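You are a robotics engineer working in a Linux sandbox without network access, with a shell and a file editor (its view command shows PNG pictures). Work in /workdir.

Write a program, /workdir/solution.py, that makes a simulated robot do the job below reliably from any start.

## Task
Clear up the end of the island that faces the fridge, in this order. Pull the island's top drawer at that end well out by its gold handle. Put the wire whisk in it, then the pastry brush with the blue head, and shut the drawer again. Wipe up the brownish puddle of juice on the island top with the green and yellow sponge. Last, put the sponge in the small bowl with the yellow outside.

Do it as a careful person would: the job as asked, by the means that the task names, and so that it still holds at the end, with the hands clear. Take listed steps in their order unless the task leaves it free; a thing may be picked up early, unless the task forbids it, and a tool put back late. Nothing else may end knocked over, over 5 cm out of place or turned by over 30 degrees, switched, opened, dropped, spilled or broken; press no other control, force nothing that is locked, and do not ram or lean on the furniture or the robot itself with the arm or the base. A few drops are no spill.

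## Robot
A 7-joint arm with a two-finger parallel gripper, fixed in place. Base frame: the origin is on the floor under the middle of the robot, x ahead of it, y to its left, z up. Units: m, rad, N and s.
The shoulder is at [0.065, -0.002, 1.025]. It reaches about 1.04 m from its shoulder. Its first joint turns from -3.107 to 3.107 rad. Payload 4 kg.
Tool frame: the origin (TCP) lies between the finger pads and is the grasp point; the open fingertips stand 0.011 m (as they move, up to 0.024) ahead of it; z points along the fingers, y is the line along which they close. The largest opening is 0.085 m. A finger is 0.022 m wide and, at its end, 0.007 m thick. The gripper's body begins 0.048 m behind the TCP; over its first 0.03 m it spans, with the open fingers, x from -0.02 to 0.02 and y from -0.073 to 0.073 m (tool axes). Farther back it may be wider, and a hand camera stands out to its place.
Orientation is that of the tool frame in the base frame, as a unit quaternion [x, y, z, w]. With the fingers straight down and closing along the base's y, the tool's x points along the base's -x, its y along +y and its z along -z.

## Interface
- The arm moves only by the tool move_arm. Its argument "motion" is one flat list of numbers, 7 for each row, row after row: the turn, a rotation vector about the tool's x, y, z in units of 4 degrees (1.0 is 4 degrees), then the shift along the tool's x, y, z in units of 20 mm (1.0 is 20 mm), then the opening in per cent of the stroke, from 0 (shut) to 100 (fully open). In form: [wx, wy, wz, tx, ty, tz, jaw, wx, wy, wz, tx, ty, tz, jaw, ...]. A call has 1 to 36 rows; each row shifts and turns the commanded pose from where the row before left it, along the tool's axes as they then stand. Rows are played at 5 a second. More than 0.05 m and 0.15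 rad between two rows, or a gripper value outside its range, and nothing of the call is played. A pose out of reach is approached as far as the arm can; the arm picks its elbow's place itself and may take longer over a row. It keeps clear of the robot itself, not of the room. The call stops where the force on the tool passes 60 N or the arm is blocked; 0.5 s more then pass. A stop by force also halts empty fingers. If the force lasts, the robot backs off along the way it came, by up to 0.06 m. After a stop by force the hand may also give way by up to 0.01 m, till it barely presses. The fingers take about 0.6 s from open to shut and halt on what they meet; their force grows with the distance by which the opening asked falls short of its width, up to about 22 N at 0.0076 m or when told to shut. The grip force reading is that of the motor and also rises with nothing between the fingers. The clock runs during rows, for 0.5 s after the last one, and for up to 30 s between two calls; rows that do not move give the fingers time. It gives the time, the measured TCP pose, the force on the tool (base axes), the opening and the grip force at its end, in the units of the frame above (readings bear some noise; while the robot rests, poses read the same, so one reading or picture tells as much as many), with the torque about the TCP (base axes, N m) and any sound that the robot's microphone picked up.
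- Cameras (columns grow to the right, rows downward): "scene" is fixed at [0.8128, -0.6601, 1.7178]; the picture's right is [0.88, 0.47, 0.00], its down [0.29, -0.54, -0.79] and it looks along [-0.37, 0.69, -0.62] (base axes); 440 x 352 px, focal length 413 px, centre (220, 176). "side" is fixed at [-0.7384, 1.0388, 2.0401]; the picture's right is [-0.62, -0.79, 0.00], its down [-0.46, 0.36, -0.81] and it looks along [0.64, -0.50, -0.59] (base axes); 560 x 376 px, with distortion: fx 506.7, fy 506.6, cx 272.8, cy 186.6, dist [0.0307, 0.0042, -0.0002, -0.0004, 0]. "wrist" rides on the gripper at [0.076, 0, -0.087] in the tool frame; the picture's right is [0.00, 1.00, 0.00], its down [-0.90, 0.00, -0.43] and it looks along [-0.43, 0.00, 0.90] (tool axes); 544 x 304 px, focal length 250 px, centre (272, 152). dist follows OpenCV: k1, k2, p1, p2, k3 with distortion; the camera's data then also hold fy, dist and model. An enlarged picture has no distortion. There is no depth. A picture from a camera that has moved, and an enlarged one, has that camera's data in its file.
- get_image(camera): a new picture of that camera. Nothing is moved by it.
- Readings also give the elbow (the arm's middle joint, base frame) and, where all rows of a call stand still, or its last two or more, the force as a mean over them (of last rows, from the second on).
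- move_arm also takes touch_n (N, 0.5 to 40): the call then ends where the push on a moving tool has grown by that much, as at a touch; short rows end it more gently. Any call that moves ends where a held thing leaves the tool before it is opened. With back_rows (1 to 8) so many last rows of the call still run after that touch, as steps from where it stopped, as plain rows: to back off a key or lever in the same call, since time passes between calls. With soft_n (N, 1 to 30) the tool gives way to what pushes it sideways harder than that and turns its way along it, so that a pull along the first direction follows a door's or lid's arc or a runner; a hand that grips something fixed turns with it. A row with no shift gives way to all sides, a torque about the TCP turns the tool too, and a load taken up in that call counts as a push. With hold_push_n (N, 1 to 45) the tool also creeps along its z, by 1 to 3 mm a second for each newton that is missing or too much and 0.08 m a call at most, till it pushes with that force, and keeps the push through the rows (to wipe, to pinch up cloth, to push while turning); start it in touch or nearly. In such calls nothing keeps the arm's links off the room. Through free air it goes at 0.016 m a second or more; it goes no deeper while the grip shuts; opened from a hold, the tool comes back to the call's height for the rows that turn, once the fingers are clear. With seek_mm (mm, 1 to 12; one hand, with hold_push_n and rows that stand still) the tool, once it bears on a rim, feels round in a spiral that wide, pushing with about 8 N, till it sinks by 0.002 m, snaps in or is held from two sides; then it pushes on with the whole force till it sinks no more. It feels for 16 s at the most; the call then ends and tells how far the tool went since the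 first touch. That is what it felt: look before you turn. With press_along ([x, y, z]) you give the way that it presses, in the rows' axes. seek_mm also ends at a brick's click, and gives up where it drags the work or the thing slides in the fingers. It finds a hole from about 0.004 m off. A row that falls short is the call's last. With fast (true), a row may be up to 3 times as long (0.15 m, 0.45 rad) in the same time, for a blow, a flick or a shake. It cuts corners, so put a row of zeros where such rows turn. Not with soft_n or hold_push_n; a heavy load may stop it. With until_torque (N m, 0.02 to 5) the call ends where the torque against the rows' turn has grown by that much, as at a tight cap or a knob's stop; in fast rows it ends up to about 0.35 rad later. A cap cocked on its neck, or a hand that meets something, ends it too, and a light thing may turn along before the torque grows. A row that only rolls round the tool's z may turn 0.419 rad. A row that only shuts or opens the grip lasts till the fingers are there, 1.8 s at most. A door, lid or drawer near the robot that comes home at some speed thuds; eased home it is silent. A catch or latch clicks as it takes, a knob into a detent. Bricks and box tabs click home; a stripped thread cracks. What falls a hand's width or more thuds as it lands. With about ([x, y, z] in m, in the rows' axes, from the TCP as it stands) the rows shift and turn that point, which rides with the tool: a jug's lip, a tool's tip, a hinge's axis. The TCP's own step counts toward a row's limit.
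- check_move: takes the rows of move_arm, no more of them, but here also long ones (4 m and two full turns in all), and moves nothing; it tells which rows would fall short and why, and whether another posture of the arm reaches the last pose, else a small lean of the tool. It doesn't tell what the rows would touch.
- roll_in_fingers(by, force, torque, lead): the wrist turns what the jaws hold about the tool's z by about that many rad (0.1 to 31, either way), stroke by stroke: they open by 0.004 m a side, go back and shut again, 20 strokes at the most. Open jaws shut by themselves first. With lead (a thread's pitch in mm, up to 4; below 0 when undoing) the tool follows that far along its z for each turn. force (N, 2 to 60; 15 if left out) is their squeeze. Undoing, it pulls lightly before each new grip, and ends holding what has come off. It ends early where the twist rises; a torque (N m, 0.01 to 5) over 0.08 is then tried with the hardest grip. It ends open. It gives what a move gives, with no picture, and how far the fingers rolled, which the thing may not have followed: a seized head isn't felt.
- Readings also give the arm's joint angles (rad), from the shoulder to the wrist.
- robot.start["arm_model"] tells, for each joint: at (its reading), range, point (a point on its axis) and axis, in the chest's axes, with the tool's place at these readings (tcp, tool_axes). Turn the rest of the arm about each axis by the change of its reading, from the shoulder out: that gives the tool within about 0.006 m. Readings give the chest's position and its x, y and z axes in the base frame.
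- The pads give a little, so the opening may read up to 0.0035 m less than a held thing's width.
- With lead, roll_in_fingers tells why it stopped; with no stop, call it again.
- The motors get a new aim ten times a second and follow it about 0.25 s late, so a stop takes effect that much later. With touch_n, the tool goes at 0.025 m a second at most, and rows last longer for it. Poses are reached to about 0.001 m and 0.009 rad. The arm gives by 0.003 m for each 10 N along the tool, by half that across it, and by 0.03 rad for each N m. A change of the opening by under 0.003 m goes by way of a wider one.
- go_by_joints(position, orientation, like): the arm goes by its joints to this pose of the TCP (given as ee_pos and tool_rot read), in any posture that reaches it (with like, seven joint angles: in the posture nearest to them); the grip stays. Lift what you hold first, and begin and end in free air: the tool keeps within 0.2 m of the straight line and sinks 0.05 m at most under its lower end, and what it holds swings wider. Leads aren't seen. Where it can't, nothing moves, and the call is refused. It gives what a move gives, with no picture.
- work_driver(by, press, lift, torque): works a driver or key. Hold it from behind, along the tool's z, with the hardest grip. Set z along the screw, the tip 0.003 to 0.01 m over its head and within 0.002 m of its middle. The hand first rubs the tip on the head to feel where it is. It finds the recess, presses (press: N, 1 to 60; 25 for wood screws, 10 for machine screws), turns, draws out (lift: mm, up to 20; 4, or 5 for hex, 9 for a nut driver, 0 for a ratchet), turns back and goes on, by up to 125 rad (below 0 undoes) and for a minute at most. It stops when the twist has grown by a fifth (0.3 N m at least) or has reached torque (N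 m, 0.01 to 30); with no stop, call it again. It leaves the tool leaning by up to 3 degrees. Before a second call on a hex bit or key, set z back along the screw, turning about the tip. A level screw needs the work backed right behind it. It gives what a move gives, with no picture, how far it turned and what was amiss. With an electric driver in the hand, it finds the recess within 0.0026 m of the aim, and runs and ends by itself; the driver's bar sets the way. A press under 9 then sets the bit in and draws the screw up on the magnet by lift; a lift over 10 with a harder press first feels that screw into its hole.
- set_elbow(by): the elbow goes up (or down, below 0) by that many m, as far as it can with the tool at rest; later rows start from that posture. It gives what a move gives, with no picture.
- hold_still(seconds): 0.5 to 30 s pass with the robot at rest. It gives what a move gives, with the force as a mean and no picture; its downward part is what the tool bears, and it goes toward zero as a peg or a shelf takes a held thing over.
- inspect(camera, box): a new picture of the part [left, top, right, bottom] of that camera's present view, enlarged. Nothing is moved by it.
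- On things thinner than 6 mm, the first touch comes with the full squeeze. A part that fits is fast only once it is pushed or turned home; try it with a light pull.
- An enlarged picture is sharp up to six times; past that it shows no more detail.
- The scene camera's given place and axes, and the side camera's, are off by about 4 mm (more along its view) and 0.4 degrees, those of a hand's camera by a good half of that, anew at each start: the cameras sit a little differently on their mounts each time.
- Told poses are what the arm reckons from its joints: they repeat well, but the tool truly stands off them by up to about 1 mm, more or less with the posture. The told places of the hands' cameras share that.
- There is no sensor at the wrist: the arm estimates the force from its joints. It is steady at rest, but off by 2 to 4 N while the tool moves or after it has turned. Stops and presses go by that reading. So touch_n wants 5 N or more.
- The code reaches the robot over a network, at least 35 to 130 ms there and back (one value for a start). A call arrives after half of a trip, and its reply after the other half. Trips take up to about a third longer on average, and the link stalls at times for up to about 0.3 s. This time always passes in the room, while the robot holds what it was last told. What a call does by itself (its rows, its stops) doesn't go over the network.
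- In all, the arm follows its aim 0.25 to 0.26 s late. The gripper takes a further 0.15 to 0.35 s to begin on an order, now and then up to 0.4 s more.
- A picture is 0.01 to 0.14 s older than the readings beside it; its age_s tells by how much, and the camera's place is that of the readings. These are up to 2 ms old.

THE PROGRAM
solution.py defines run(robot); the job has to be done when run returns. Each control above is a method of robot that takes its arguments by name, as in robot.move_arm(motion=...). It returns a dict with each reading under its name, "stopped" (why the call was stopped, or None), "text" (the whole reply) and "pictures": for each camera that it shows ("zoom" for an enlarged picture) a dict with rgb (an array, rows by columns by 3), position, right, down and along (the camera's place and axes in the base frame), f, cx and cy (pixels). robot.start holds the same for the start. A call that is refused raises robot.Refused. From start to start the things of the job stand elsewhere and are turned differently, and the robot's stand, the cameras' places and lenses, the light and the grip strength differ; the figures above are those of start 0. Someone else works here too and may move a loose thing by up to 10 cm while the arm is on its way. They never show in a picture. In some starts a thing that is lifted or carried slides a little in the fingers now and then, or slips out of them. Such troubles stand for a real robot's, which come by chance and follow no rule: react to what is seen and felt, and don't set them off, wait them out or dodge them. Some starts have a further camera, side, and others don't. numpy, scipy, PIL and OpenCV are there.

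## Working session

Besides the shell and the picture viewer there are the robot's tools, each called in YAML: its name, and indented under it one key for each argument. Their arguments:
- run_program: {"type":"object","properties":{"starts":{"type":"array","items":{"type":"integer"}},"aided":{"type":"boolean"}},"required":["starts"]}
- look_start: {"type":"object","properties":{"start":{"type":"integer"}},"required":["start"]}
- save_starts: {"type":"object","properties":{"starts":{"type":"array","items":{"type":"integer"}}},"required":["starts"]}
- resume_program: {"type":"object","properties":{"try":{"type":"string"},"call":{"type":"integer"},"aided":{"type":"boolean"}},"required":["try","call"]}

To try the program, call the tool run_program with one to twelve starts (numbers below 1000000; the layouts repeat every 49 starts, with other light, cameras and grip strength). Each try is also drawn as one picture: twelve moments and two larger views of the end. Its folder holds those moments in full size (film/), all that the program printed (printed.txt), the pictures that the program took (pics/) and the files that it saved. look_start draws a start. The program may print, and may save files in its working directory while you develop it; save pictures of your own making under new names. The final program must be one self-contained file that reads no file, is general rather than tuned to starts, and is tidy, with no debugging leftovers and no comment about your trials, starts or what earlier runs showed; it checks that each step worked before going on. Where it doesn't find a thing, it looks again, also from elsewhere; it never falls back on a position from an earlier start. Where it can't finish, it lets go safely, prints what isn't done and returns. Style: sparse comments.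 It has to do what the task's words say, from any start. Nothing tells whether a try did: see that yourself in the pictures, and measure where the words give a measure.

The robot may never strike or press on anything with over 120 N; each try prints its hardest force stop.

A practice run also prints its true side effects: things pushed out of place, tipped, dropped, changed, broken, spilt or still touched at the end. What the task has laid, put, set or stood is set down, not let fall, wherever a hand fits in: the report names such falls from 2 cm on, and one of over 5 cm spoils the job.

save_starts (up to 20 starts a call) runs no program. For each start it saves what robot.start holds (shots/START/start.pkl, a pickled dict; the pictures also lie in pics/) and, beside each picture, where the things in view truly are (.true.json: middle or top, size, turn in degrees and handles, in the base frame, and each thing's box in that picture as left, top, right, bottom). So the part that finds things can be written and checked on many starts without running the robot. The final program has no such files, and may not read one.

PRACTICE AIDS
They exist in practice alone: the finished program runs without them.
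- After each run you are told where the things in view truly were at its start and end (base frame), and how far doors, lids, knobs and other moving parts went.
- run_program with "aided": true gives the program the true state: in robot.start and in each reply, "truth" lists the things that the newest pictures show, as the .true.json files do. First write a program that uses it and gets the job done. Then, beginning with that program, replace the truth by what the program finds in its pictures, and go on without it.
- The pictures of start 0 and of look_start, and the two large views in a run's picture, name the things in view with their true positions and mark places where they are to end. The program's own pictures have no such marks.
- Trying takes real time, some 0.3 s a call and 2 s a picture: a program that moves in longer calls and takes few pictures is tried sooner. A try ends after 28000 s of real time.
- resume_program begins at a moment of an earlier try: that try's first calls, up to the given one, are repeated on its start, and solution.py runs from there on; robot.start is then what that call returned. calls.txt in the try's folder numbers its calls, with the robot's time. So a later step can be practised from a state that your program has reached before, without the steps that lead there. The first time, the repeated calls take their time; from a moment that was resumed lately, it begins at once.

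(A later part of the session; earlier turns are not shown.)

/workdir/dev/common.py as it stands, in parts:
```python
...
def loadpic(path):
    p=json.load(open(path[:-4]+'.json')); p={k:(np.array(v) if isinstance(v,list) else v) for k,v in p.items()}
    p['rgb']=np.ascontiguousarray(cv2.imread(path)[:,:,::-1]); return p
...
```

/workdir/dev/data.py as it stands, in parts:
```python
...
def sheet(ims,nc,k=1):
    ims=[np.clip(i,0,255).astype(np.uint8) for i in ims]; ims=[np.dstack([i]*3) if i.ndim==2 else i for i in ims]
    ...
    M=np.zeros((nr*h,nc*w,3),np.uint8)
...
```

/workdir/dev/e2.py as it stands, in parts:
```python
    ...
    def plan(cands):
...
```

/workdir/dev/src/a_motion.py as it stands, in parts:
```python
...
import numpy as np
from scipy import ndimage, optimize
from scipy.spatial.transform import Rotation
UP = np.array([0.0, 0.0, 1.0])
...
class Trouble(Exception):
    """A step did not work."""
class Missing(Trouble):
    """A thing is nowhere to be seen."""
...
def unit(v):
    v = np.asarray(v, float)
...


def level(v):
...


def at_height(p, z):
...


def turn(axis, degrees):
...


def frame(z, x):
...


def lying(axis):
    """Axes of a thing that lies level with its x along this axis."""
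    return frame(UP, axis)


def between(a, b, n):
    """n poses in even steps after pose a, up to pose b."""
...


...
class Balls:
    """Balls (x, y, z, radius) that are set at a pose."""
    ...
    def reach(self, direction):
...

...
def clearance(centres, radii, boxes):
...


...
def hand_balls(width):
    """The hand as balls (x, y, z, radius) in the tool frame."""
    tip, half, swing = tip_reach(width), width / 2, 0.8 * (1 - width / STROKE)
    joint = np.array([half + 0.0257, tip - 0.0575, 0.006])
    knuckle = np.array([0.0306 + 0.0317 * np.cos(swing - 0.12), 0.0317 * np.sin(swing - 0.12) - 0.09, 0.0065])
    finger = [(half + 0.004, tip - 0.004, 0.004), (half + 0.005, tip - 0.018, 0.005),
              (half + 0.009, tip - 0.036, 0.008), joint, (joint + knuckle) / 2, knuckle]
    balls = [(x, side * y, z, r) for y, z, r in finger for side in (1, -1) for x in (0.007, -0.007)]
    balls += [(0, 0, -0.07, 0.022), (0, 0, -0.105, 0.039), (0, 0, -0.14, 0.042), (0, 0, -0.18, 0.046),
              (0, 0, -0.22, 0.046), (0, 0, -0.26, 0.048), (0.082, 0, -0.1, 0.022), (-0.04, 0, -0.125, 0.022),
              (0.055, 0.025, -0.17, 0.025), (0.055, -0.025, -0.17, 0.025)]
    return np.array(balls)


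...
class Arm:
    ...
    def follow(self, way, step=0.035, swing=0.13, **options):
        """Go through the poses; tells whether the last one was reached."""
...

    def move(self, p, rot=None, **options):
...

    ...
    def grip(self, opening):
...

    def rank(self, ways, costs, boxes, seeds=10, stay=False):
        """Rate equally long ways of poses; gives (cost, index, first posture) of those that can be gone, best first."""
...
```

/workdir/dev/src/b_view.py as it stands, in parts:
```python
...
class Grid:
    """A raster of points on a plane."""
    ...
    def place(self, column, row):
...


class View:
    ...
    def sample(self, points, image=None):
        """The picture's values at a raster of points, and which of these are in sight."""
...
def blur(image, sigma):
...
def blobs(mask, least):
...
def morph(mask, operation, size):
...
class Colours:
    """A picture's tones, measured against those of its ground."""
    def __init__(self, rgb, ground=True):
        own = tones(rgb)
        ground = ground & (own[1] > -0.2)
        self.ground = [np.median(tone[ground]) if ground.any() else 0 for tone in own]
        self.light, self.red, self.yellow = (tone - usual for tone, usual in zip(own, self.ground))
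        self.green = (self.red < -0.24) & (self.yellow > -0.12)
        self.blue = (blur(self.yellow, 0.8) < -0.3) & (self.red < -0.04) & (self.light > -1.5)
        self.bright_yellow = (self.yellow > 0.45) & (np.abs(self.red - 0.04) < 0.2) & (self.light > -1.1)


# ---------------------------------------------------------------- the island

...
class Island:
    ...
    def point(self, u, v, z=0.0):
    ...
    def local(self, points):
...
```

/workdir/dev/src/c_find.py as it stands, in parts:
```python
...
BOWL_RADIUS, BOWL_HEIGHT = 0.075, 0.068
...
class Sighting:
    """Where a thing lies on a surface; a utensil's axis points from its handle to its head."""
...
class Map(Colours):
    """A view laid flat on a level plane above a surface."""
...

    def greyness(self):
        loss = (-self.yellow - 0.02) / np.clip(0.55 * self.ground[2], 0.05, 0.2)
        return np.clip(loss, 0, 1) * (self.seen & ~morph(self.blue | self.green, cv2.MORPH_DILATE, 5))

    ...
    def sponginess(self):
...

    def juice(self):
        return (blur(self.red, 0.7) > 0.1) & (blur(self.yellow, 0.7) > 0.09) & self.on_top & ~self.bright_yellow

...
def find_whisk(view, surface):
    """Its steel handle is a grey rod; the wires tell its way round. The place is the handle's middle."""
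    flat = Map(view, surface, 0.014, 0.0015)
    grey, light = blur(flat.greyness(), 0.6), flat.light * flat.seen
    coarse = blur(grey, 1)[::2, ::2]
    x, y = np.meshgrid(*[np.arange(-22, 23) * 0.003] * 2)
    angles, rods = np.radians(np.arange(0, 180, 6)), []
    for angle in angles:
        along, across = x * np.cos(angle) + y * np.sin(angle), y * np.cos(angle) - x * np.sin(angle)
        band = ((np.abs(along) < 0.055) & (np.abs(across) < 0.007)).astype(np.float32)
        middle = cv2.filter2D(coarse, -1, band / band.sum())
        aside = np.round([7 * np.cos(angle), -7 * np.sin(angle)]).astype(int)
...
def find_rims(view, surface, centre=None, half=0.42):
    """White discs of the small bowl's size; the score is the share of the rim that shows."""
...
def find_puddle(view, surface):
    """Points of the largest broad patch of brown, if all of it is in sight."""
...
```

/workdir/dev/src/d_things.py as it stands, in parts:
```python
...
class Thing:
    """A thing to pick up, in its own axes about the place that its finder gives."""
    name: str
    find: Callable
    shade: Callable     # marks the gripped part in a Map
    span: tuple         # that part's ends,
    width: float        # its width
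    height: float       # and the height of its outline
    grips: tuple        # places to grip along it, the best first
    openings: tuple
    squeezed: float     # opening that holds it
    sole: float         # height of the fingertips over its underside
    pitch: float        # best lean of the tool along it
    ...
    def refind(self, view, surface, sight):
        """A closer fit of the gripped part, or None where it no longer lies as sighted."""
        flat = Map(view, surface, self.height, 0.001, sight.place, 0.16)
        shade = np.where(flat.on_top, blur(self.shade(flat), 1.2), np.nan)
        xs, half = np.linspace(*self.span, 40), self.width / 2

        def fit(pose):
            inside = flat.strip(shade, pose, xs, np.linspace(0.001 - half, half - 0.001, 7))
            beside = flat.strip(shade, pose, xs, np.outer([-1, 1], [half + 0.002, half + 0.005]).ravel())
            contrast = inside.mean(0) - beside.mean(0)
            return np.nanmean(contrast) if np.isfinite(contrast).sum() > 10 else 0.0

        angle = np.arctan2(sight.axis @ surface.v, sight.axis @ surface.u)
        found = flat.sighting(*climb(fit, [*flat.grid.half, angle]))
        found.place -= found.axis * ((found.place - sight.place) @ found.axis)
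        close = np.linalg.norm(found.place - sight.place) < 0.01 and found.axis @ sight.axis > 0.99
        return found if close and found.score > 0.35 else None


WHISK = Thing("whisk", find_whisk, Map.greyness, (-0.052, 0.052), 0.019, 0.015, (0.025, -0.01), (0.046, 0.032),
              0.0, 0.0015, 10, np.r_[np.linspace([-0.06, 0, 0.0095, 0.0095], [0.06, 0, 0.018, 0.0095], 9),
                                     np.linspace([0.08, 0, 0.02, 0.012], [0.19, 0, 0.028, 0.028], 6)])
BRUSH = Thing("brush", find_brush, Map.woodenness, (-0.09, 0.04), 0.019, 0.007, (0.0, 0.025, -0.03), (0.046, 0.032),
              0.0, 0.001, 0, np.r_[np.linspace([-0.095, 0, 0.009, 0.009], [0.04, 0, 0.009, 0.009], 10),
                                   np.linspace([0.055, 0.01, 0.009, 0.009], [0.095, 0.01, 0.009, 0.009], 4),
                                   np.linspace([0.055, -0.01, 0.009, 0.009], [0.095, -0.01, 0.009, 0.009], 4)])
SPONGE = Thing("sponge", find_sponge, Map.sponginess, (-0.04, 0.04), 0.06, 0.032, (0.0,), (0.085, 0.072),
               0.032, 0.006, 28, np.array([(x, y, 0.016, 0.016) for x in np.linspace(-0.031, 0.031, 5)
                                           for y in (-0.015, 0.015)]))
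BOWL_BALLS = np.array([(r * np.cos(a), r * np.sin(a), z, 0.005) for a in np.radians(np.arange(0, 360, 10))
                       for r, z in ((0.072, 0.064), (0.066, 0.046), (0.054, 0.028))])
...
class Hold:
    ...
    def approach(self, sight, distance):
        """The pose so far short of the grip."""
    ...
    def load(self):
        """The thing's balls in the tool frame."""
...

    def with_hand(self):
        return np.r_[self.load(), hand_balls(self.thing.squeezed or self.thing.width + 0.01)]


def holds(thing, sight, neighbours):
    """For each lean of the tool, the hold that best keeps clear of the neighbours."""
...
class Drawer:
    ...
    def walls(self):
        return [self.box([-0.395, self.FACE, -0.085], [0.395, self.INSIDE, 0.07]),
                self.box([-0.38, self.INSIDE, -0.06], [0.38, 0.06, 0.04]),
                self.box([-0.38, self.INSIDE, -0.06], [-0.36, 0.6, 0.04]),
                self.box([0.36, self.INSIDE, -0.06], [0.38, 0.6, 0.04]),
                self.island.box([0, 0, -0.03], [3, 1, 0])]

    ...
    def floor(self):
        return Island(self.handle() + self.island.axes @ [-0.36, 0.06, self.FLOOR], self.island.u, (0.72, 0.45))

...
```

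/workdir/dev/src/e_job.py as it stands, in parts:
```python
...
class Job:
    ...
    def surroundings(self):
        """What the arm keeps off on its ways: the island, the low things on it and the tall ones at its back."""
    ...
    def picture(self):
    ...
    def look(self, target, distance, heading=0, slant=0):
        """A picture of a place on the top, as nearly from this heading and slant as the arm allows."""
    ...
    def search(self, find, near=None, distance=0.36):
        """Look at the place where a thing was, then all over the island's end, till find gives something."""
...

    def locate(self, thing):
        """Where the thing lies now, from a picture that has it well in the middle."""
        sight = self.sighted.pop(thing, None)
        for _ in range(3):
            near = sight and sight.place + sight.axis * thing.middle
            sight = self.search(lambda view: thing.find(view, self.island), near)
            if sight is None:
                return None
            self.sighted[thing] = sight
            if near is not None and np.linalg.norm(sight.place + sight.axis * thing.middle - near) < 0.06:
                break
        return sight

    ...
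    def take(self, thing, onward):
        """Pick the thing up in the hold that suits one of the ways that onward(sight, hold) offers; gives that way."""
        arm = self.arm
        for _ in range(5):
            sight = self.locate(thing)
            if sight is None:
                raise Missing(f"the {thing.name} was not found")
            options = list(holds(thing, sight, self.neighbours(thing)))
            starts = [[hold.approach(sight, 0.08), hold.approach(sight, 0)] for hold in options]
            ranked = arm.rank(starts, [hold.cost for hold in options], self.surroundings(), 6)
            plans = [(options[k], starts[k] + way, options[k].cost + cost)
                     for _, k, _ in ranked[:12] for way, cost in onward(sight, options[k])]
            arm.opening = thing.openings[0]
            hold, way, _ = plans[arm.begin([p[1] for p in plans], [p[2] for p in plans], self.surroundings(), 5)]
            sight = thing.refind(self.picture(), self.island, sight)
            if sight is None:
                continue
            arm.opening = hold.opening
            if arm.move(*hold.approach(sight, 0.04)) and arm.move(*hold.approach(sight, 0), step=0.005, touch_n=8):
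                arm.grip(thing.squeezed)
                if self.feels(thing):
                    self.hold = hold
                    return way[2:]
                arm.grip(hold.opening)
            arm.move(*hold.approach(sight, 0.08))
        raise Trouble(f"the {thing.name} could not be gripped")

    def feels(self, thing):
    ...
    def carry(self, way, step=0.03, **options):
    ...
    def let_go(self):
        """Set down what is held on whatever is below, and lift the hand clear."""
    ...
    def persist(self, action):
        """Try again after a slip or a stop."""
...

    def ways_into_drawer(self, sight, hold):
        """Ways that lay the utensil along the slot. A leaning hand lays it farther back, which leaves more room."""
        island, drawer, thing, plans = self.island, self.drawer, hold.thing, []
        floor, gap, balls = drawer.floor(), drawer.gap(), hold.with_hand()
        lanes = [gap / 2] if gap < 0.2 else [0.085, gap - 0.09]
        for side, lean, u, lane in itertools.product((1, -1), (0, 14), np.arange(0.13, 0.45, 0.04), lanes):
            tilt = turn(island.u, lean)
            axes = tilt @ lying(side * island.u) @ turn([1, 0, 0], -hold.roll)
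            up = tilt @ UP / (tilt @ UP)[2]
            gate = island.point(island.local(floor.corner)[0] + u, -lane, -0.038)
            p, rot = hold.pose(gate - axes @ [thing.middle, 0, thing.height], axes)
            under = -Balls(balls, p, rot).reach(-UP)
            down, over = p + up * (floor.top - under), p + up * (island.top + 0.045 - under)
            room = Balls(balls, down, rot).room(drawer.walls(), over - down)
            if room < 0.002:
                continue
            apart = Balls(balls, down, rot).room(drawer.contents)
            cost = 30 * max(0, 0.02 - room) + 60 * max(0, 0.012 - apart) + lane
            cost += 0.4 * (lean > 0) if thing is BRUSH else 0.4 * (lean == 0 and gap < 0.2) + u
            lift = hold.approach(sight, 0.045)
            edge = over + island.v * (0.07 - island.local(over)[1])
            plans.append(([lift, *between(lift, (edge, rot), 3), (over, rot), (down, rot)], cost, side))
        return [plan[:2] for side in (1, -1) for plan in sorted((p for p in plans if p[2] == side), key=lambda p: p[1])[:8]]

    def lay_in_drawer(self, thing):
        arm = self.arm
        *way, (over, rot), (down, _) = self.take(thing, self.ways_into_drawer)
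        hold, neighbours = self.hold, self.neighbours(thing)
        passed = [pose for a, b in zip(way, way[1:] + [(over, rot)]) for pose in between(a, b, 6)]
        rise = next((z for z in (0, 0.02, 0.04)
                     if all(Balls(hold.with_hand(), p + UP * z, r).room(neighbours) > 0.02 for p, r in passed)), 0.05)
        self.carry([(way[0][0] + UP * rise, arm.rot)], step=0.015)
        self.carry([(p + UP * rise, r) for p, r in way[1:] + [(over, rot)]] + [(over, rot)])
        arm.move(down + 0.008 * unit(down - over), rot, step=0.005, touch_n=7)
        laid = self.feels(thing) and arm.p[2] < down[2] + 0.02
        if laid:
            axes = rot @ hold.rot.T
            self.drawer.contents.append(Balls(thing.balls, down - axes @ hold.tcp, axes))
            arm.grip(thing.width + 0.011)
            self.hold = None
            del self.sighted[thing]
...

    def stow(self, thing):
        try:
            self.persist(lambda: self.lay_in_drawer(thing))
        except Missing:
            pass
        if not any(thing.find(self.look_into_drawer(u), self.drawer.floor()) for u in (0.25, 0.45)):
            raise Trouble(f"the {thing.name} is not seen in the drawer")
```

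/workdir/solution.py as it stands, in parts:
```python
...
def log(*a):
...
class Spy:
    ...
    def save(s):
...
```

run_program:
  starts: [9,4,8,11]
  aided: true

```text
start 9: the program ran to its end; ended at 265 s after 125 calls; force stops 0; side effects: sponge was laid on the spill, not wiped over it; picture: runs/014_start9/film.png
truly, at the start (base frame, m): left top drawer middle [0.618, 0.504, 0.766], slid to 0.0 (shut 0.0, open 0.46); whisk middle [0.27, 0.72, 0.937], turned 90.0 degrees; pastry brush middle [0.319, 0.368, 0.916], turned -20.0 degrees; sponge middle [0.307, 0.492, 0.926]; cereal bowl middle [0.502, 0.732, 0.944], turned 149.0 degrees
truly, at the end (base frame, m): left top drawer middle [0.618, 0.504, 0.766], slid to 0.0 (shut 0.0, open 0.46); whisk middle [0.419, 0.631, 0.769], turned 179.0 degrees; pastry brush middle [0.51, 0.406, 0.748], turned 0.0 degrees; sponge middle [0.307, 0.492, 0.926]; cereal bowl middle [0.502, 0.732, 0.944], turned 149.0 degrees
truly, parts that move: left top drawer slides from 0 (shut) to 460 (open) mm: 0 at the start, 0 to 400.9 on the way, 0 at the end; kitchen scale tare button slides from 0 (shut) to 2 (open) mm: -0 at the start, -0 to -0 on the way, -0 at the end; left pantry door turns from 0 (shut) to 95 (open) degrees: 0 at the start, 0 to 0 on the way, 0 at the end; right pantry door turns from 0 (shut) to 105 (open) degrees: 0 at the start, 0 to 0 on the way, 0 at the end
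survey 16; open 39; out 0.401 1; whisk 74; brush 111; shut 125; cpu 31

start 4: the program ran to its end; ended at 203 s after 88 calls; force stops 0; side effects: sponge was laid on the spill, not wiped over it; picture: runs/014_start4/film.png
truly, at the start (base frame, m): left top drawer middle [0.722, 0.061, 0.766], slid to 0.0 (shut 0.0, open 0.46); whisk middle [0.629, 0.46, 0.937], turned 45.0 degrees; pastry brush middle [0.498, 0.089, 0.916], turned 109.0 degrees; sponge middle [0.409, 0.246, 0.926]; cereal bowl middle [0.842, 0.284, 0.944], turned -121.0 degrees
truly, at the end (base frame, m): left top drawer middle [0.722, 0.061, 0.766], slid to 0.0 (shut 0.0, open 0.46); whisk middle [0.526, 0.152, 0.769], turned 134.0 degrees; pastry brush middle [0.629, 0.004, 0.748], turned -45.0 degrees; sponge middle [0.409, 0.246, 0.926]; cereal bowl middle [0.842, 0.284, 0.944], turned -121.0 degrees
truly, parts that move: left top drawer slides from 0 (shut) to 460 (open) mm: 0 at the start, 0 to 197 on the way, 0 at the end; kitchen scale tare button slides from 0 (shut) to 2 (open) mm: -0 at the start, -0 to -0 on the way, -0 at the end; right pantry door turns from 0 (shut) to 105 (open) degrees: 0 at the start, 0 to 0 on the way, 0 at the end; left pantry door turns from 0 (shut) to 95 (open) degrees: 0 at the start, 0 to 0 on the way, 0 at the end
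survey 16; open 35; out 0.197 1; whisk 58; brush 76; shut 88; cpu 23

start 8: the program ran to its end; ended at 223 s after 97 calls; force stops 0; side effects: sponge was laid on the spill, not wiped over it; picture: runs/014_start8/film.png
truly, at the start (base frame, m): left top drawer middle [0.568, 0.554, 0.766], slid to 0.0 (shut 0.0, open 0.46); whisk middle [0.22, 0.77, 0.937], turned 90.0 degrees; pastry brush middle [0.323, 0.444, 0.916], turned 2.0 degrees; sponge middle [0.216, 0.553, 0.926]; cereal bowl middle [0.448, 0.812, 0.944], turned -86.0 degrees
truly, at the end (base frame, m): left top drawer middle [0.568, 0.554, 0.766], slid to 0.0 (shut 0.0, open 0.46); whisk middle [0.405, 0.644, 0.769], turned 180.0 degrees; pastry brush middle [0.494, 0.456, 0.748], turned -180.0 degrees; sponge middle [0.216, 0.553, 0.926]; cereal bowl middle [0.448, 0.812, 0.944], turned -86.0 degrees
truly, parts that move: left top drawer slides from 0 (shut) to 460 (open) mm: 0 at the start, 0 to 398 on the way, 0 at the end; kitchen scale tare button slides from 0 (shut) to 2 (open) mm: -0 at the start, -0 to -0 on the way, -0 at the end; left pantry door turns from 0 (shut) to 95 (open) degrees: 0 at the start, 0 to 0 on the way, 0 at the end; right pantry door turns from 0 (shut) to 105 (open) degrees: 0 at the start, 0 to 0 on the way, 0 at the end
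survey 15; open 39; out 0.398 1; whisk 61; brush 84; shut 97; cpu 25

start 11: the program ran to its end; ended at 255 s after 107 calls; force stops 0; side effects: sponge was laid on the spill, not wiped over it; picture: runs/014_start11/film.png
truly, at the start (base frame, m): left top drawer middle [0.793, -0.151, 0.766], slid to 0.0 (shut 0.0, open 0.46); whisk middle [0.622, 0.21, 0.937], turned 41.0 degrees; pastry brush middle [0.595, -0.059, 0.916], turned 141.0 degrees; sponge middle [0.535, -0.148, 0.926]; cereal bowl middle [0.832, 0.142, 0.944], turned -68.0 degrees
truly, at the end (base frame, m): left top drawer middle [0.793, -0.151, 0.766], slid to 0.0005 (shut 0.0, open 0.46); whisk middle [0.795, -0.017, 0.769], turned -46.0 degrees; pastry brush middle [0.559, -0.056, 0.748], turned 135.0 degrees; sponge middle [0.535, -0.148, 0.926]; cereal bowl middle [0.832, 0.142, 0.944], turned -68.0 degrees; left pantry door middle [0.516, -0.152, 0.409], turned to 0.0 degrees (shut 0.0, open 95.0)
truly, parts that move: left top drawer slides from 0 (shut) to 460 (open) mm: 0 at the start, 0 to 400.7 on the way, 0.5 at the end; kitchen scale tare button slides from 0 (shut) to 2 (open) mm: -0 at the start, -0 to -0 on the way, -0 at the end; left pantry door turns from 0 (shut) to 95 (open) degrees: 0 at the start, 0 to 0 on the way, 0 at the end; right pantry door turns from 0 (shut) to 105 (open) degrees: 0 at the start, 0 to 0 on the way, 0 at the end
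survey 21; open 41; out 0.401 1; whisk 76; brush 94; shut 107; cpu 35
```

```bash
cd /workdir && F='s/ q \[[^]]*\]//; s/stopped in row.*asked/TOUCH/; s/; the commanded.*//; s/mean force.*//'; grep -E '^#(9[5-9]|10[01]) ' runs/013_start7/log.txt | sed "$F"; grep -E '^#(7[3-7]) ' runs/013_start15/log.txt | sed "$F"; for s in 9 11; do echo == $s; sed -n '/== whisk/,/== shut/p' runs/014_start$s/log.txt | grep -E 'MOVED|stopped|heard' | sed "$F" | cut -c1-220; done; for s in 4 8; do sed -n '/== brush/,/== shut/p' runs/014_start$s/log.txt | grep -E 'MOVED' | tail -n 2; done
```

```text
#95 get_image {'camera': 'wrist'}
#96 201.9 move 15  [0.4886, 0.3064, 0.9813] F [0.0, -0.5, -0.7] w 0.02 38.2  
#97 get_image {'camera': 'wrist'}
#98 209.8 move 36 {'touch_n': 7} [0.4892, 0.3064, 0.8046] F [0.1, 0.4, -0.4] w 0.0192 37.5  
#99 211.7 move 9 {'touch_n': 7} [0.4891, 0.3064, 0.7813] F [-1.9, 1.0, -0.8] w 0.0192 37.6  TOUCH
#100 213.1 move 2  [0.4895, 0.3077, 0.7818] F [-1.2, 3.8, -1.0] w 0.0296 0.0  
#101 215.7 move 10  [0.4891, 0.3042, 0.9795] F [-1.0, 0.5, -1.1] w 0.03 0.0  
#73 get_image {'camera': 'wrist'}
#74 171.8 move 36 {'touch_n': 7} [0.3893, 0.3055, 0.8023] F [-1.0, 0.8, -0.3] w 0.0201 25.5  
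#75 173.7 move 9 {'touch_n': 7} [0.3893, 0.3066, 0.7823] F [0.7, 1.0, 0.0] w 0.0201 25.8  TOUCH
#76 174.8 move 2  [0.3903, 0.3076, 0.783] F [0.8, 2.9, 0.9] w 0.0291 0.1  
#77 177.3 move 10  [0.389, 0.3031, 0.9798] F [1.2, -0.6, -0.4] w 0.0297 0.0  
== 9
   MOVED 49 whisk [0.267 0.72  0.937] by [-3.  0.  0.] in tool [53. -1. 13.] 89.0
   MOVED 50 whisk [0.268 0.723 0.979] by [ 1.  3. 42.] in tool [49. -1. 36.] 89.0
   MOVED 51 whisk [0.272 0.712 0.941] by [  4. -11. -38.] in tool [29.  3. 70.] 88.0
   MOVED 52 whisk [0.269 0.713 0.937] by [-3.  1. -4.] in tool [40. -8. 77.] 89.0
#52 114.2 move 23  [0.2788, 0.6563, 1.0023] F [2.2, -1.5, -1.4] w 0.0 30.6  stopped in row 2: the held thing left the tool
   MOVED 61 whisk [0.267 0.713 0.937] by [-2.  0.  0.] in tool [54. -0. 13.] 88.0
   MOVED 62 whisk [0.266 0.713 1.002] by [-1.  0. 65.] in tool [54. -1. 13.] 88.0
   MOVED 64 whisk [0.418 0.17  0.982] by [ 152. -543.  -20.] in tool [53. -1. 13.] 179.0
   MOVED 66 whisk [0.418 0.213 0.809] by [   0.   43. -173.] in tool [52. -1. 13.] 179.0
   MOVED 67 whisk [0.419 0.222 0.77 ] by [  1.   9. -39.] in tool [52. -1. 13.] 179.0
#67 145.7 move 10 {'touch_n': 7} [0.4731, 0.2232, 0.7708] F [1.4, -1.6, 1.1] w 0.0199 37.9  TOUCH
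   MOVED 68 whisk [0.419 0.231 0.769] by [ 0.  9. -1.] in tool [52.  7. 17.] 179.0
   MOVED 86 pastry brush [0.314 0.373 0.916] by [-5.  4.  0.] in tool [-3. -1. 64.] -22.0
#88 180.7 move 2  [0.3165, 0.3703, 0.9799] F [0.7, -1.6, 0.9] w 0.0 30.4  stopped in row 1: the held thing left the tool
   MOVED 101 pastry brush [0.314 0.375 0.96 ] by [-1.  1. 44.] in tool [ 2. -0. 19.] -22.0
   MOVED 103 pastry brush [0.511 0.005 0.961] by [ 196. -370.    2.] in tool [ 3. -0. 20.] 0.0
   MOVED 105 pastry brush [0.51  0.006 0.784] by [  -1.    1. -177.] in tool [ 2.  0. 20.] 0.0
   MOVED 106 pastry brush [0.51  0.006 0.748] by [  0.   0. -36.] in tool [ 3.  0. 20.] 0.0
#106 218.4 move 9 {'touch_n': 7} [0.5073, 0.0062, 0.7676] F [0.7, -0.1, -1.0] w 0.0199 37.7  TOUCH
== 11
   MOVED 66 whisk [0.621 0.21  1.021] by [ 0.  0. 84.] in tool [57. -0. 14.] 42.0
   MOVED 68 whisk [ 0.51  -0.301  0.98 ] by [-111. -511.  -41.] in tool [56. -1. 14.] -46.0
   MOVED 70 whisk [ 0.512 -0.301  0.801] by [   2.    0. -179.] in tool [57. -1. 15.] -46.0
   MOVED 71 whisk [ 0.512 -0.301  0.769] by [  0.   0. -32.] in tool [57. -1. 14.] -46.0
#71 166.2 move 8 {'touch_n': 7} [0.4697, -0.2606, 0.7689] F [-0.6, -0.9, 1.0] w 0.0199 36.0  TOUCH
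   MOVED 84 pastry brush [ 0.596 -0.057  0.98 ] by [ 1.  2. 64.] in tool [-5. -0. 20.] 141.0
   MOVED 86 pastry brush [ 0.277 -0.34   0.96 ] by [-319. -282.  -20.] in tool [-4. -0. 20.] 135.0
   MOVED 88 pastry brush [ 0.277 -0.34   0.784] by [   0.   -1. -176.] in tool [-4. -0. 20.] 135.0
   MOVED 89 pastry brush [ 0.276 -0.339  0.748] by [ -1.   1. -36.] in tool [-5. -0. 19.] 135.0
#89 208.4 move 9 {'touch_n': 7} [0.2791, -0.3424, 0.7672] F [1.3, 1.9, 0.0] w 0.0195 36.3  TOUCH
   MOVED 71 pastry brush [ 0.49  -0.135  0.784] by [   0.    1. -177.] in tool [ 6. -0. 19.] -45.0
   MOVED 72 pastry brush [ 0.49  -0.135  0.748] by [  0.   0. -36.] in tool [ 6. -0. 18.] -45.0
   MOVED 76 pastry brush [0.494 0.059 0.78 ] by [   1.    0. -180.] in tool [ 2.  1. 19.] 180.0
   MOVED 77 pastry brush [0.494 0.058 0.748] by [  0.  -1. -32.] in tool [ 2.  0. 19.] -180.0
```

```bash
cd /workdir/dev && cat >> data.py <<'EOF'
def pics(d):
    d='/workdir/runs/'+d; m=pickle.load(open(d+'/meta.pkl','rb')); fs=sorted(glob.glob(d+'/pics/*_wrist.png'))[1:]
    return {t[1]:f for t,f in zip([t for t in m['pics'] if t[2]=='wrist'],fs)},m
EOF
cat > pv.py <<'EOF'
from data import *
import sys
ims=[]
for a in sys.argv[3:]:
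    d,ns=a.split(':'); P,_=pics(d.replace('_','_start'))
    for n in ns.split(','):
        for k in ([k for k in P if int(n.split('-')[0])<=k<=int(n.split('-')[1])] if '-' in n else [int(n)]):
            im=loadpic(P[k])['rgb'].copy(); cv2.putText(im,f'{d} #{k}',(3,16),0,.6,(255,0,0),2); ims.append(im)
sheet(ims,int(sys.argv[1]),float(sys.argv[2]))
EOF
python3 pv.py 3 0.66 014_9:51,63,65,87,102,104 014_11:67,69,85 013_15:49,71 013_7:57
```

```text
(no output)
```

View /workdir/dev/v.png

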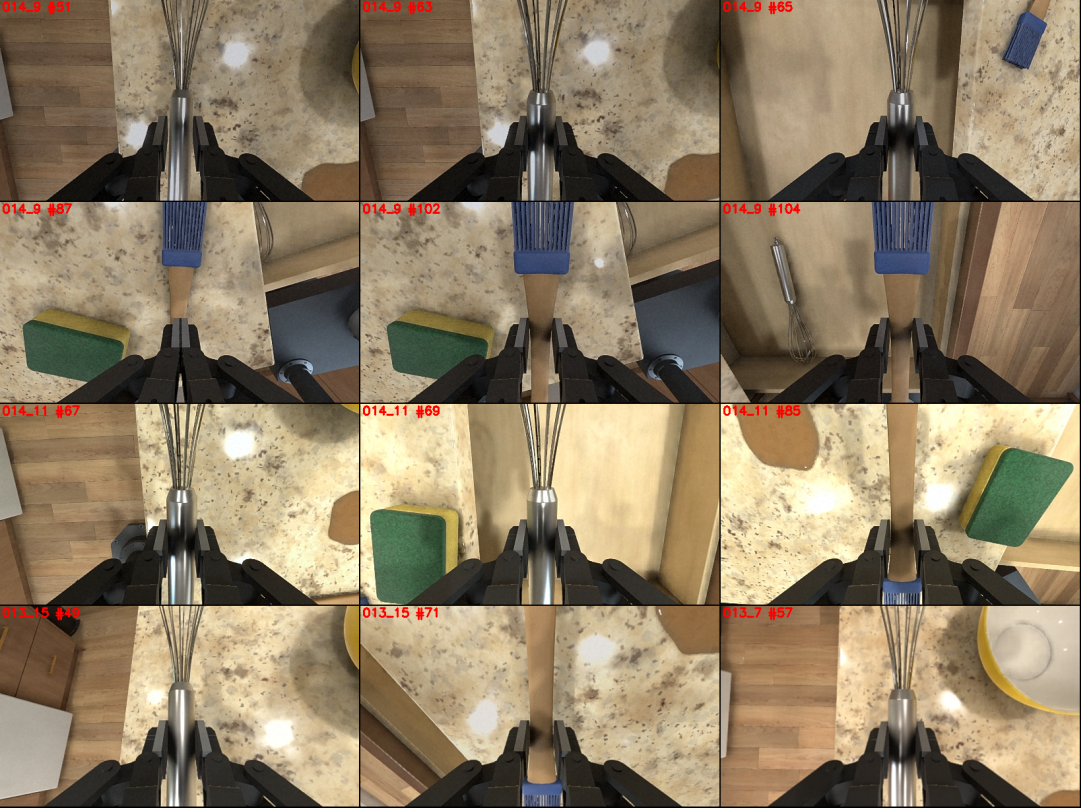

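```bash
cd /workdir/dev && python3 - <<'EOF'
s=open('src/a_motion.py').read()
s=s.replace("0.0317 * np.sin(swing - 0.12) - 0.09, 0.0065])","0.0317 * np.sin(swing - 0.12) - 0.083, 0.007])")
s=s.replace("joint, (joint + knuckle) / 2, knuckle]","*np.linspace(joint, knuckle, 4)]")
s=s.replace('''    """Axes of a thing that lies level with its x along this axis."""
    return frame(UP, axis)
''','''    """Axes of a thing that lies with its x along this axis."""
    return frame(np.cross(axis, np.cross(UP, axis)), axis)
''')
open('src/a_motion.py','w').write(s)

s=open('src/d_things.py').read()
s=s.replace('''        found.place -= found.axis * ((found.place - sight.place) @ found.axis)
        close = np.linalg.norm(found.place - sight.place) < 0.01 and found.axis @ sight.axis > 0.99
        return found if close and found.score > 0.35 else None
''','''        found.place = at_height(found.place - found.axis * ((found.place - sight.place) @ found.axis), sight.place[2])
        found.axis = unit(at_height(found.axis, sight.axis[2]))
        close = np.linalg.norm(found.place - sight.place) < 0.01 and found.axis @ sight.axis > 0.99
        return found if close and found.score > 0.35 else None

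    def resting(self, sight, neighbours):
        """The sighting, raised and tipped where the thing lies across a neighbour."""
        own, props = Balls(self.balls, sight.place, lying(sight.axis)), np.zeros(len(self.balls))
        for other in neighbours:
            apart, touch = own.centres[:, None] - other.centres, own.radii[:, None] + other.radii
            aside = np.linalg.norm(apart[..., :2], axis=-1)
            rise = np.sqrt(np.maximum(touch ** 2 - aside ** 2, 0)) - apart[..., 2]
            props = np.maximum(props, (rise * (aside < other.radii + 0.002)).max(1))
        x = self.balls[:, 0] - self.grips[0]
        slope = min(np.linspace(-0.4, 0.4, 41), key=lambda k: (props - k * x).max())
        return Sighting(sight.place + UP * (props - slope * self.balls[:, 0]).max(), unit(sight.axis + UP * slope))
''')
s=s.replace("flat = Map(view, surface, self.height, 0.001, sight.place, 0.16)","flat = Map(view, surface, sight.place[2] - surface.top + self.height, 0.001, sight.place, 0.16)")
s=s.replace('''    def with_hand(self):''','''    def slid(self, view, p, rot):
        """How far the utensil has shifted along itself in the fingers."""
        thing, axes = self.thing, rot @ self.rot.T
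        grid = Grid(p + axes @ (thing.height * UP - self.tcp), (0.16, 0.1), 0.001, axes[:, 0], axes[:, 1])
        rgb, seen = view.sample(grid.points)
        rows = np.abs(np.abs(grid.y[:, 0]) - 0.006) < 0.0025
        profile = ((thing.shade(Colours(rgb, seen)) - 0.55) * seen)[rows].mean(0)
        return max(np.arange(-0.08, 0.081, 0.002), key=lambda shift: -100 * abs(shift) + profile[
            (grid.x[0] > thing.span[0] + shift - 0.005) & (grid.x[0] < thing.span[1] + shift + 0.005)].sum())

    def with_hand(self):''')
s=s.replace("Map.greyness","Colours.greyness").replace("Map.woodenness","Colours.woodenness").replace("Map.sponginess","Colours.sponginess").replace("# marks the gripped part in a Map","# marks the gripped part in a picture")
s=s.replace("[-0.36, 0.6, 0.04]","[-0.348, 0.6, 0.04]").replace("[0.36, self.INSIDE, -0.06]","[0.348, self.INSIDE, -0.06]").replace("[-0.36, 0.06, self.FLOOR], self.island.u, (0.72, 0.45)","[-0.348, 0.06, self.FLOOR], self.island.u, (0.696, 0.45)")
open('src/d_things.py','w').write(s)

s=open('src/c_find.py').read()
a=s.index('    def greyness'); b=s.index('    def juice')
blk=s[a:b]; s=s[:a]+s[b:]
s=s.replace("blur(flat.greyness(), 0.6), flat.light","blur(flat.greyness() * flat.seen, 0.6), flat.light")
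open('src/c_find.py','w').write(s)
blk=blk.replace("(self.seen & ~morph(self.blue | self.green, cv2.MORPH_DILATE, 5))","~morph(self.blue | self.green, cv2.MORPH_DILATE, 5)")
s=open('src/b_view.py').read()
s=s.replace("(self.light > -1.1)\n\n\n","(self.light > -1.1)\n\n"+blk+"\n")
open('src/b_view.py','w').write(s)

s=open('src/e_job.py').read()
s=s.replace('''            sight = self.search(lambda view: thing.find(view, self.island), near)
''','''            sight = self.search(lambda view: self.spot(thing, view), near)
''')
s=s.replace('''    def locate(self, thing):''','''    def spot(self, thing, view):
        """Find the thing in the view, and note where its neighbours now are."""
        for other in self.sighted.keys() - {thing}:
            self.sighted[other] = other.find(view, self.island) or self.sighted[other]
        self.follow_bowl(view)
        return thing.find(view, self.island)

    def follow_bowl(self, view):
        """Tells whether the view shows the bowl near its last place."""
        rim = None if self.bowl is None else next(find_rims(view, self.island, self.bowl, 0.2), None)
        if rim:
            self.bowl = rim.place
        return bool(rim)

    def locate(self, thing):''')
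s=s.replace('''            options = list(holds(thing''','''            sight = thing.resting(sight, self.neighbours(thing))
            options = list(holds(thing''')
s=s.replace('''                if self.feels(thing):
                    self.hold = hold''','''                if self.feels(thing) and (thing is SPONGE or abs(hold.slid(self.picture(), arm.p, arm.rot)) < 0.03):
                    self.hold = hold''')
a=s.index('    def ways_into_drawer'); b=s.index('    def stow')
s=s[:a]+'''    def ways_into_drawer(self, sight, hold):
        """Ways that lay the utensil along the slot. A leaning hand lays it farther back, which leaves more room."""
        island, drawer, thing = self.island, self.drawer, hold.thing
        floor, gap, balls = drawer.floor(), drawer.gap(), hold.with_hand()
        lanes = [gap / 2] if gap < 0.2 else [0.085, gap - 0.09]
        for side in (1, -1):
            berths = []
            for lean, u, lane in itertools.product((0, 14), np.arange(0.045, 0.32, 0.035), lanes):
                axes = turn(island.u, lean) @ lying(side * island.u) @ turn([1, 0, 0], -hold.roll)
                p, rot = hold.pose(floor.point(u + np.ptp(thing.balls[:, 0]) / 2 - side * thing.middle, 0), axes)
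                knuckles = island.local(p - 0.068 * rot[:, 2])
                gate = p + island.axes @ [0, -lane - knuckles[1], -0.038 - knuckles[2]]
                hand = Balls(balls, gate, rot)
                rise, sink = island.top + 0.03 + hand.reach(-UP), -floor.top - hand.reach(-UP)
                down = gate + sink * (0.4 * island.v * (gap < 0.2) - UP)
                room = min(hand.room(drawer.walls(), rise * UP), hand.room(drawer.walls(), down - gate))
                if room > 0.001:
                    cost = 30 * max(0, 0.02 - room) + 60 * max(0, 0.012 - Balls(balls, down, rot).room(drawer.contents))
                    cost += lane + (0.4 * (lean > 0) if thing is BRUSH else 0.4 * (lean == 0 and gap < 0.2) + u)
                    berths.append((cost, [(gate + rise * UP, rot), (gate, rot), (down, rot)]))
            for cost, descent in sorted(berths, key=lambda berth: berth[0])[:8]:
                (over, rot), lift = descent[0], hold.approach(sight, 0.03)
                edge = over + island.v * (0.07 - island.local(over)[1])
                way, rise = self.clear_over(hold, [lift, *between(lift, (edge, rot), 3), descent[0]])
                yield way + descent[1:], cost + 5 * rise

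    def clear_over(self, hold, way):
        """The way, raised just so far that the held thing passes over the others, and by how much."""
        load, neighbours = hold.load(), self.neighbours(hold.thing)
        centres = np.array([Balls(load, *pose).centres for a, b in zip(way, way[1:]) for pose in between(a, b, 5)])
        rise = next((z for z in (0, 0.016, 0.035) if clearance(centres + UP * z, load[:, 3], neighbours).min() > 0.011),
                    0.055)
        return [(p + UP * rise, rot) for p, rot in way], rise

    def lay_in_drawer(self, thing):
        arm = self.arm
        way = self.take(thing, self.ways_into_drawer)
        hold = self.hold
        self.carry([(way[0][0], arm.rot)], step=0.015)
        self.carry(way[1:-2])
        rot = way[-1][1]
        axes, slid = rot @ hold.rot.T, hold.slid(self.picture(), arm.p, arm.rot)
        over, gate, down = (p - axes[:, 0] * slid for p, _ in way[-3:])
        if abs(slid) < 0.05:
            arm.follow([(over, rot), (gate, rot), (down, rot), (down - 0.008 * UP, rot)], step=0.005, touch_n=7)
        laid = self.feels(thing) and arm.p[2] < down[2] + 0.018
        if laid:
            self.drawer.contents.append(Balls(thing.balls, way[-1][0] - axes @ hold.tcp, axes))
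            arm.grip(thing.width + 0.011)
            self.hold = None
            del self.sighted[thing]
        arm.follow([(gate, rot)] * bool(arm.p[2] < gate[2]) + [(over, rot)], step=0.02)
        if not laid:
            self.carry(way[-4::-1])
            raise Trouble(f"the {thing.name} does not go into the drawer")

'''+s[b:]
s+='''
    # ------------------------------------------------------------ the sponge

    def facing(self, hold, place, yaw):
        """Axes of the sponge at which the hand leans back toward the robot, but for yaw."""
        out = turn(UP, yaw) @ level(place - self.arm.chain.shoulder)
        return lying(out) @ lying(level(hold.rot[:, 2] + 0.1 * hold.rot[:, 0])).T

    def ways_into_bowl(self, hold, start):
        """The sponge is tipped along the bowl's curve where the hand must lean more to reach it."""
        rim = [Balls(BOWL_BALLS, self.bowl, np.eye(3))]
        across = np.cross(self.bowl - self.arm.chain.shoulder, UP)
        for yaw, tip, short in itertools.product((0, -35, 35), (0, 12, 24, 36), (0.002, 0.014)):
            tilt = turn(across, tip)
            p, rot = hold.pose(self.bowl + UP * (BOWL_RADIUS + short) - 0.048 * tilt @ UP,
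                               tilt @ self.facing(hold, self.bowl, yaw))
            room = min(Balls(hand_balls(width), p, rot).room(rim, 0.06 * UP) for width in (SPONGE.squeezed, 0.07))
            over = p + UP * (self.bowl[2] + BOWL_HEIGHT + 0.018 + Balls(hold.with_hand(), p, rot).reach(-UP))
            high = (at_height(start[0], self.bowl[2] + BOWL_HEIGHT + 0.018 + hold.tcp[2]), start[1])
            if room > 0:
                yield ([high, *between(high, (over, rot), 3), (p, rot)],
                       abs(yaw) / 200 + tip / 40 + 30 * short + 60 * max(0, 0.008 - room))

    def ways_with_sponge(self, sight, hold):
        lift, centre = hold.approach(sight, 0.03), sight.place if self.puddle is None else self.puddle.mean(0)
        way = [lift, *between(lift, hold.pose(centre, self.facing(hold, centre, 0)), 3)]
        if self.bowl is None:
            return [(way, 0)]
        return [(way + onward, cost) for onward, cost in self.ways_into_bowl(hold, way[-1])]

    def take_sponge(self):
        if not self.hold:
            self.take(SPONGE, self.ways_with_sponge)
            self.carry([(self.arm.p + 0.025 * UP, self.arm.rot)], step=0.015)

    def best_of(self, plans):
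        """Of plans (way, cost, ...), the best that the arm can go from where it is."""
        ranked = self.arm.rank([plan[0] for plan in plans], [plan[1] for plan in plans], self.surroundings(), stay=True)
        if not ranked:
            raise Trouble("the arm finds no way there")
        return plans[ranked[0][1]]

    def skim(self, pose):
        """A low way for the held thing to this pose, and how far it had to be raised."""
        here = (self.arm.p, self.arm.rot)
        way, rise = self.clear_over(self.hold, [here, *between(here, pose, 3)])
        return way + [pose], rise

    def scrub(self, juice, depth):
        """Draw the sponge broadside to and fro over the points, in overlapping lanes."""
        hold, centre, plans = self.hold, at_height(juice.mean(0), self.island.top), []
        for yaw, overrun in itertools.product(range(-90, 91, 30), (0.015, 0.0)):
            axes, corners = self.facing(hold, centre, yaw), []
            x, y, _ = ((juice - centre) @ axes).T
            spread = max(np.ptp(x) - 0.05, 0)
            for k, lane in enumerate((x.min() + x.max() + np.linspace(-spread, spread, int(np.ceil(spread / 0.05)) + 1)) / 2):
                ys = y[np.abs(x - lane) < max(0.04, np.abs(x - lane).min() + 0.001)]
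                corners += [(lane, end, -depth) for end in (ys.min() - overrun, ys.max() + overrun)[::(-1) ** k]]
            strokes = [hold.pose(centre + axes @ corner, axes) for corner in corners]
            room = min(Balls(hold.with_hand(), *a).room(self.neighbours(SPONGE), b[0] - a[0])
                       for a, b in zip(strokes, strokes[1:]))
            way, rise = self.skim((strokes[0][0] + 0.02 * UP, strokes[0][1]))
            turning = Rotation.from_matrix(self.arm.rot.T @ strokes[0][1]).magnitude()
            plans.append((way + strokes[:2] + strokes[-2:],
                          0.2 * turning + 10 * rise - 30 * overrun + 100 * max(0, 0.015 - room), way, strokes))
        _, _, way, strokes = self.best_of(plans)
        self.carry(way)
        self.carry(strokes + [(strokes[-1][0] + 0.025 * UP, strokes[-1][1])], step=0.012)

    def juice_left(self, before):
        """Points that are still brown, but for the stone's own specks. The hand is held aside to see them."""
        hold, centre = self.hold, at_height(self.puddle.mean(0), self.island.top)
        grid = before.grid
        from_puddle = spatial.cKDTree(self.puddle).query(grid.points)[0]
        specks = morph(before.juice() & (from_puddle > 0.004), cv2.MORPH_DILATE, 5)
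        unseen, left = from_puddle < 0.045, np.zeros(grid.x.shape, bool)
        stands = [(0.0, 0.135, 0.06), (0.0, -0.135, 0.06), (-0.1, 0.0, 0.09)]
        while stands and (unseen & (from_puddle < 0.03)).sum() * grid.step ** 2 > 0.001:
            axes, plans = lying(level(self.arm.rot @ hold.rot[0])), []
            for stand in stands:
                pose = hold.pose(centre + axes @ stand, axes)
                way, rise = self.skim(pose)
                plans.append((way[:-1], 10 * (rise + stand[2]) + np.linalg.norm(pose[0] - self.arm.p), stand))
            way, _, stand = self.best_of(plans)
            stands.remove(stand)
            self.carry(way)
            flat = Map(self.picture(), self.island, 0.001, grid.step, centre, 0.16)
            left |= flat.juice() & unseen
            unseen &= ~flat.seen
        drops = blobs(morph(left & ~specks, cv2.MORPH_OPEN, 3), 20)
        return grid.points[np.any(drops, 0)] if drops else None

    def wipe(self):
        def puddle_in(view):
            puddle = find_puddle(view, self.island)
            return None if puddle is None else (puddle, view)

        found = self.search(puddle_in, None if self.puddle is None else self.puddle.mean(0), 0.3)
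        if found is None and self.puddle is None:
            raise Missing("the puddle was not found")
        self.puddle, view = found or (self.puddle, self.views[-1])
        before, juice = Map(view, self.island, 0.001, 0.0015, self.puddle.mean(0), 0.16), self.puddle

        def one_round():
            self.take_sponge()
            self.scrub(juice, depth)
            return self.juice_left(before)

        for depth in (0.0, 0.001, 0.002, 0.003):
            juice = self.persist(one_round)
            if juice is None:
                return
        raise Trouble("some juice is left")

    def sponge_in_bowl(self):
        view = self.look(self.bowl, 0.34, slant=12)
        self.follow_bowl(view)
        flat = Map(view, self.island, 0.055, 0.002, self.bowl, 0.2)
        off_centre = np.hypot(flat.grid.x, flat.grid.y)
        return any((off_centre[blob] < BOWL_RADIUS).mean() > 0.95
                   for blob in blobs(morph(flat.sponginess() & flat.seen, cv2.MORPH_OPEN, 7), 400))

    def lay_in_bowl(self):
        arm = self.arm
        if not self.hold and self.sponge_in_bowl():
            return
        self.take_sponge()
        for aside in (0.0, 0.07, -0.07, 0.0, 0.0):
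            bowl, (way, _) = self.bowl, self.best_of(list(self.ways_into_bowl(self.hold, (arm.p, arm.rot))))
            over, rot = way[-2]
            self.carry(way[:-1])
            seen = self.follow_bowl(self.picture())
            if seen and np.linalg.norm(self.bowl - bowl) < 0.012:
                break
            if not seen:
                self.carry([(over - 0.12 * rot[:, 2] + aside * rot[:, 1], rot)])
                self.follow_bowl(self.picture())
        else:
            raise Missing("the bowl is not where it was")
        arm.follow([(p + self.bowl - bowl, rot) for p, _ in way[-2:]], step=0.005, touch_n=6)
        arm.grip(0.07)
        self.hold = None
        arm.move(over + 0.03 * UP, rot, step=0.02)
        if not self.sponge_in_bowl():
            raise Trouble("the sponge is not seen in the bowl")

    def put_sponge_away(self):
        if self.bowl is None:
            raise Missing("the yellow bowl was not found")
        self.persist(self.lay_in_bowl)
'''
open('src/e_job.py','w').write(s)
s=open('src/a_motion.py').read()
s=s.replace("from scipy import ndimage, optimize","from scipy import ndimage, optimize, spatial")
open('src/a_motion.py','w').write(s)
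EOF
cat > rbase.py <<'EOF'
def run(robot):
    import traceback, time
    robot=Spy(robot); j=Job(robot); t0=time.process_time()
    def wrap(o,n,show):
        f=getattr(o,n)
        def g(*a,**k):
            t=time.process_time(); r=f(*a,**k); log('   >',n,show(r),'%.1fs'%(time.process_time()-t)); return r
        setattr(o,n,g)
    S=lambda s: s and (s.place,s.axis,round(float(s.score),2))
    wrap(Hold,'slid',lambda r:round(r,3)); wrap(Thing,'refind',S); wrap(j,'locate',S); wrap(Thing,'resting',lambda s:(round(s.place[2],3),round(s.axis[2],2)))
    wrap(j,'juice_left',lambda r:None if r is None else (len(r),r.mean(0))); wrap(j,'follow_bowl',lambda r:(r,j.bowl)); wrap(j,'sponge_in_bowl',str)
    wrap(j.arm,'rank',lambda r:(len(r),r and round(float(r[0][0]),2)))
    steps=dict(survey=j.survey,open=j.open_drawer,whisk=lambda:j.stow(WHISK),brush=lambda:j.stow(BRUSH),shut=j.shut_drawer,wipe=j.wipe,bowl=j.put_sponge_away)
    try:
        for name in STEPS:
            robot.tag=name if isinstance(name,str) else 'x'; log('==',robot.tag)
            try: steps[name]() if name in steps else name(j,robot); print(robot.tag,robot.n,end='; ')
            except Exception as e:
                print(robot.tag,'FAILED',repr(e),robot.n); log(traceback.format_exc())
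                if name=='survey' or not isinstance(e,Trouble): break
                if name!='wipe': j.let_go()
        print('cpu',round(time.process_time()-t0))
    finally:
        robot.extra=dict(mount=j.mount,island=j.island and (j.island.corner,j.island.u),puddle=j.puddle); robot.save()
EOF
cat > mk.sh <<'EOF'
#!/bin/sh
cd /workdir/dev
if [ -z "$1" ]; then cat src/[a-y]_*.py > ../solution.py; else (cat src/[a-z]_*.py rbase.py $2; echo "STEPS=[globals().get('x_'+s,s) for s in '$1'.split()]") > ../solution.py; fi
python3 -m py_compile ../solution.py && rm -rf ../__pycache__
EOF
./mk.sh "survey wipe bowl"
```

```text
(no output)
```

run_program:
  starts: [8,5]
  aided: true

```text
start 8: the program ran to its end; ended at 109 s after 57 calls; force stops 0; side effects: sponge was let fall 4 cm into its place; picture: runs/015_start8/film.png
truly, at the start (base frame, m): left top drawer middle [0.568, 0.554, 0.766], slid to 0.0 (shut 0.0, open 0.46); whisk middle [0.22, 0.77, 0.937], turned 90.0 degrees; pastry brush middle [0.323, 0.444, 0.916], turned 2.0 degrees; sponge middle [0.216, 0.553, 0.926]; cereal bowl middle [0.448, 0.812, 0.944], turned -86.0 degrees
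truly, at the end (base frame, m): left top drawer middle [0.568, 0.554, 0.766], slid to 0.0 (shut 0.0, open 0.46); whisk middle [0.22, 0.77, 0.937], turned 90.0 degrees; pastry brush middle [0.323, 0.444, 0.916], turned 2.0 degrees; sponge middle [0.371, 0.653, 0.926]; cereal bowl middle [0.448, 0.812, 0.944], turned -86.0 degrees; lemon middle [0.65, 0.92, 0.938], turned 0.0 degrees; serving bowl middle [0.32, 1.05, 0.96], turned 0.0 degrees; apple middle [0.287, 1.041, 0.955], turned 0.0 degrees; orange middle [0.353, 1.071, 0.956], turned 39.0 degrees; water jug middle [0.57, 1.05, 1.015], turned -60.0 degrees; kitchen scale middle [0.77, 0.77, 0.919], turned 0.0 degrees; kitchen scale tare button middle [0.825, 0.684, 0.929], slid to -0.0 (shut 0.0, open 0.002)
truly, parts that move: left top drawer slides from 0 (shut) to 460 (open) mm: 0 at the start, 0 to 0 on the way, 0 at the end; kitchen scale tare button slides from 0 (shut) to 2 (open) mm: -0 at the start, -0 to -0 on the way, -0 at the end; dial turns from 0 (shut) to 355 (open) degrees: 0 at the start, 0 to 0 on the way, 0 at the end
survey 15; wipe 34; bowl FAILED Missing('the bowl is not where it was') 54
cpu 25

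start 5: the program ran to its end; ended at 264 s after 133 calls; force stops 0; side effects: sponge was let fall 3 cm into its place; picture: runs/015_start5/film.png
truly, at the start (base frame, m): left top drawer middle [0.518, 0.604, 0.766], slid to 0.0 (shut 0.0, open 0.46); whisk middle [0.17, 0.82, 0.937], turned 90.0 degrees; pastry brush middle [0.319, 0.469, 0.916], turned 13.0 degrees; sponge middle [0.236, 0.576, 0.926]; cereal bowl middle [0.318, 0.855, 0.944], turned 117.0 degrees
truly, at the end (base frame, m): left top drawer middle [0.518, 0.604, 0.766], slid to 0.0 (shut 0.0, open 0.46); whisk middle [0.17, 0.82, 0.937], turned 90.0 degrees; pastry brush middle [0.319, 0.469, 0.916], turned 13.0 degrees; sponge middle [0.253, 0.693, 0.926]; cereal bowl middle [0.318, 0.855, 0.944], turned 117.0 degrees; apple middle [0.237, 1.091, 0.955], turned 0.0 degrees; serving bowl middle [0.27, 1.1, 0.96], turned 0.0 degrees; orange middle [0.303, 1.121, 0.956], turned 39.0 degrees; lemon middle [0.6, 0.97, 0.938], turned 0.0 degrees; water jug middle [0.52, 1.1, 1.015], turned -60.0 degrees; kitchen scale middle [0.72, 0.82, 0.919], turned 0.0 degrees
truly, parts that move: left top drawer slides from 0 (shut) to 460 (open) mm: 0 at the start, 0 to 0 on the way, 0 at the end
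survey 15; wipe FAILED Trouble('the arm finds no way there') 110
bowl FAILED Missing('the bowl is not where it was') 130
cpu 50
```

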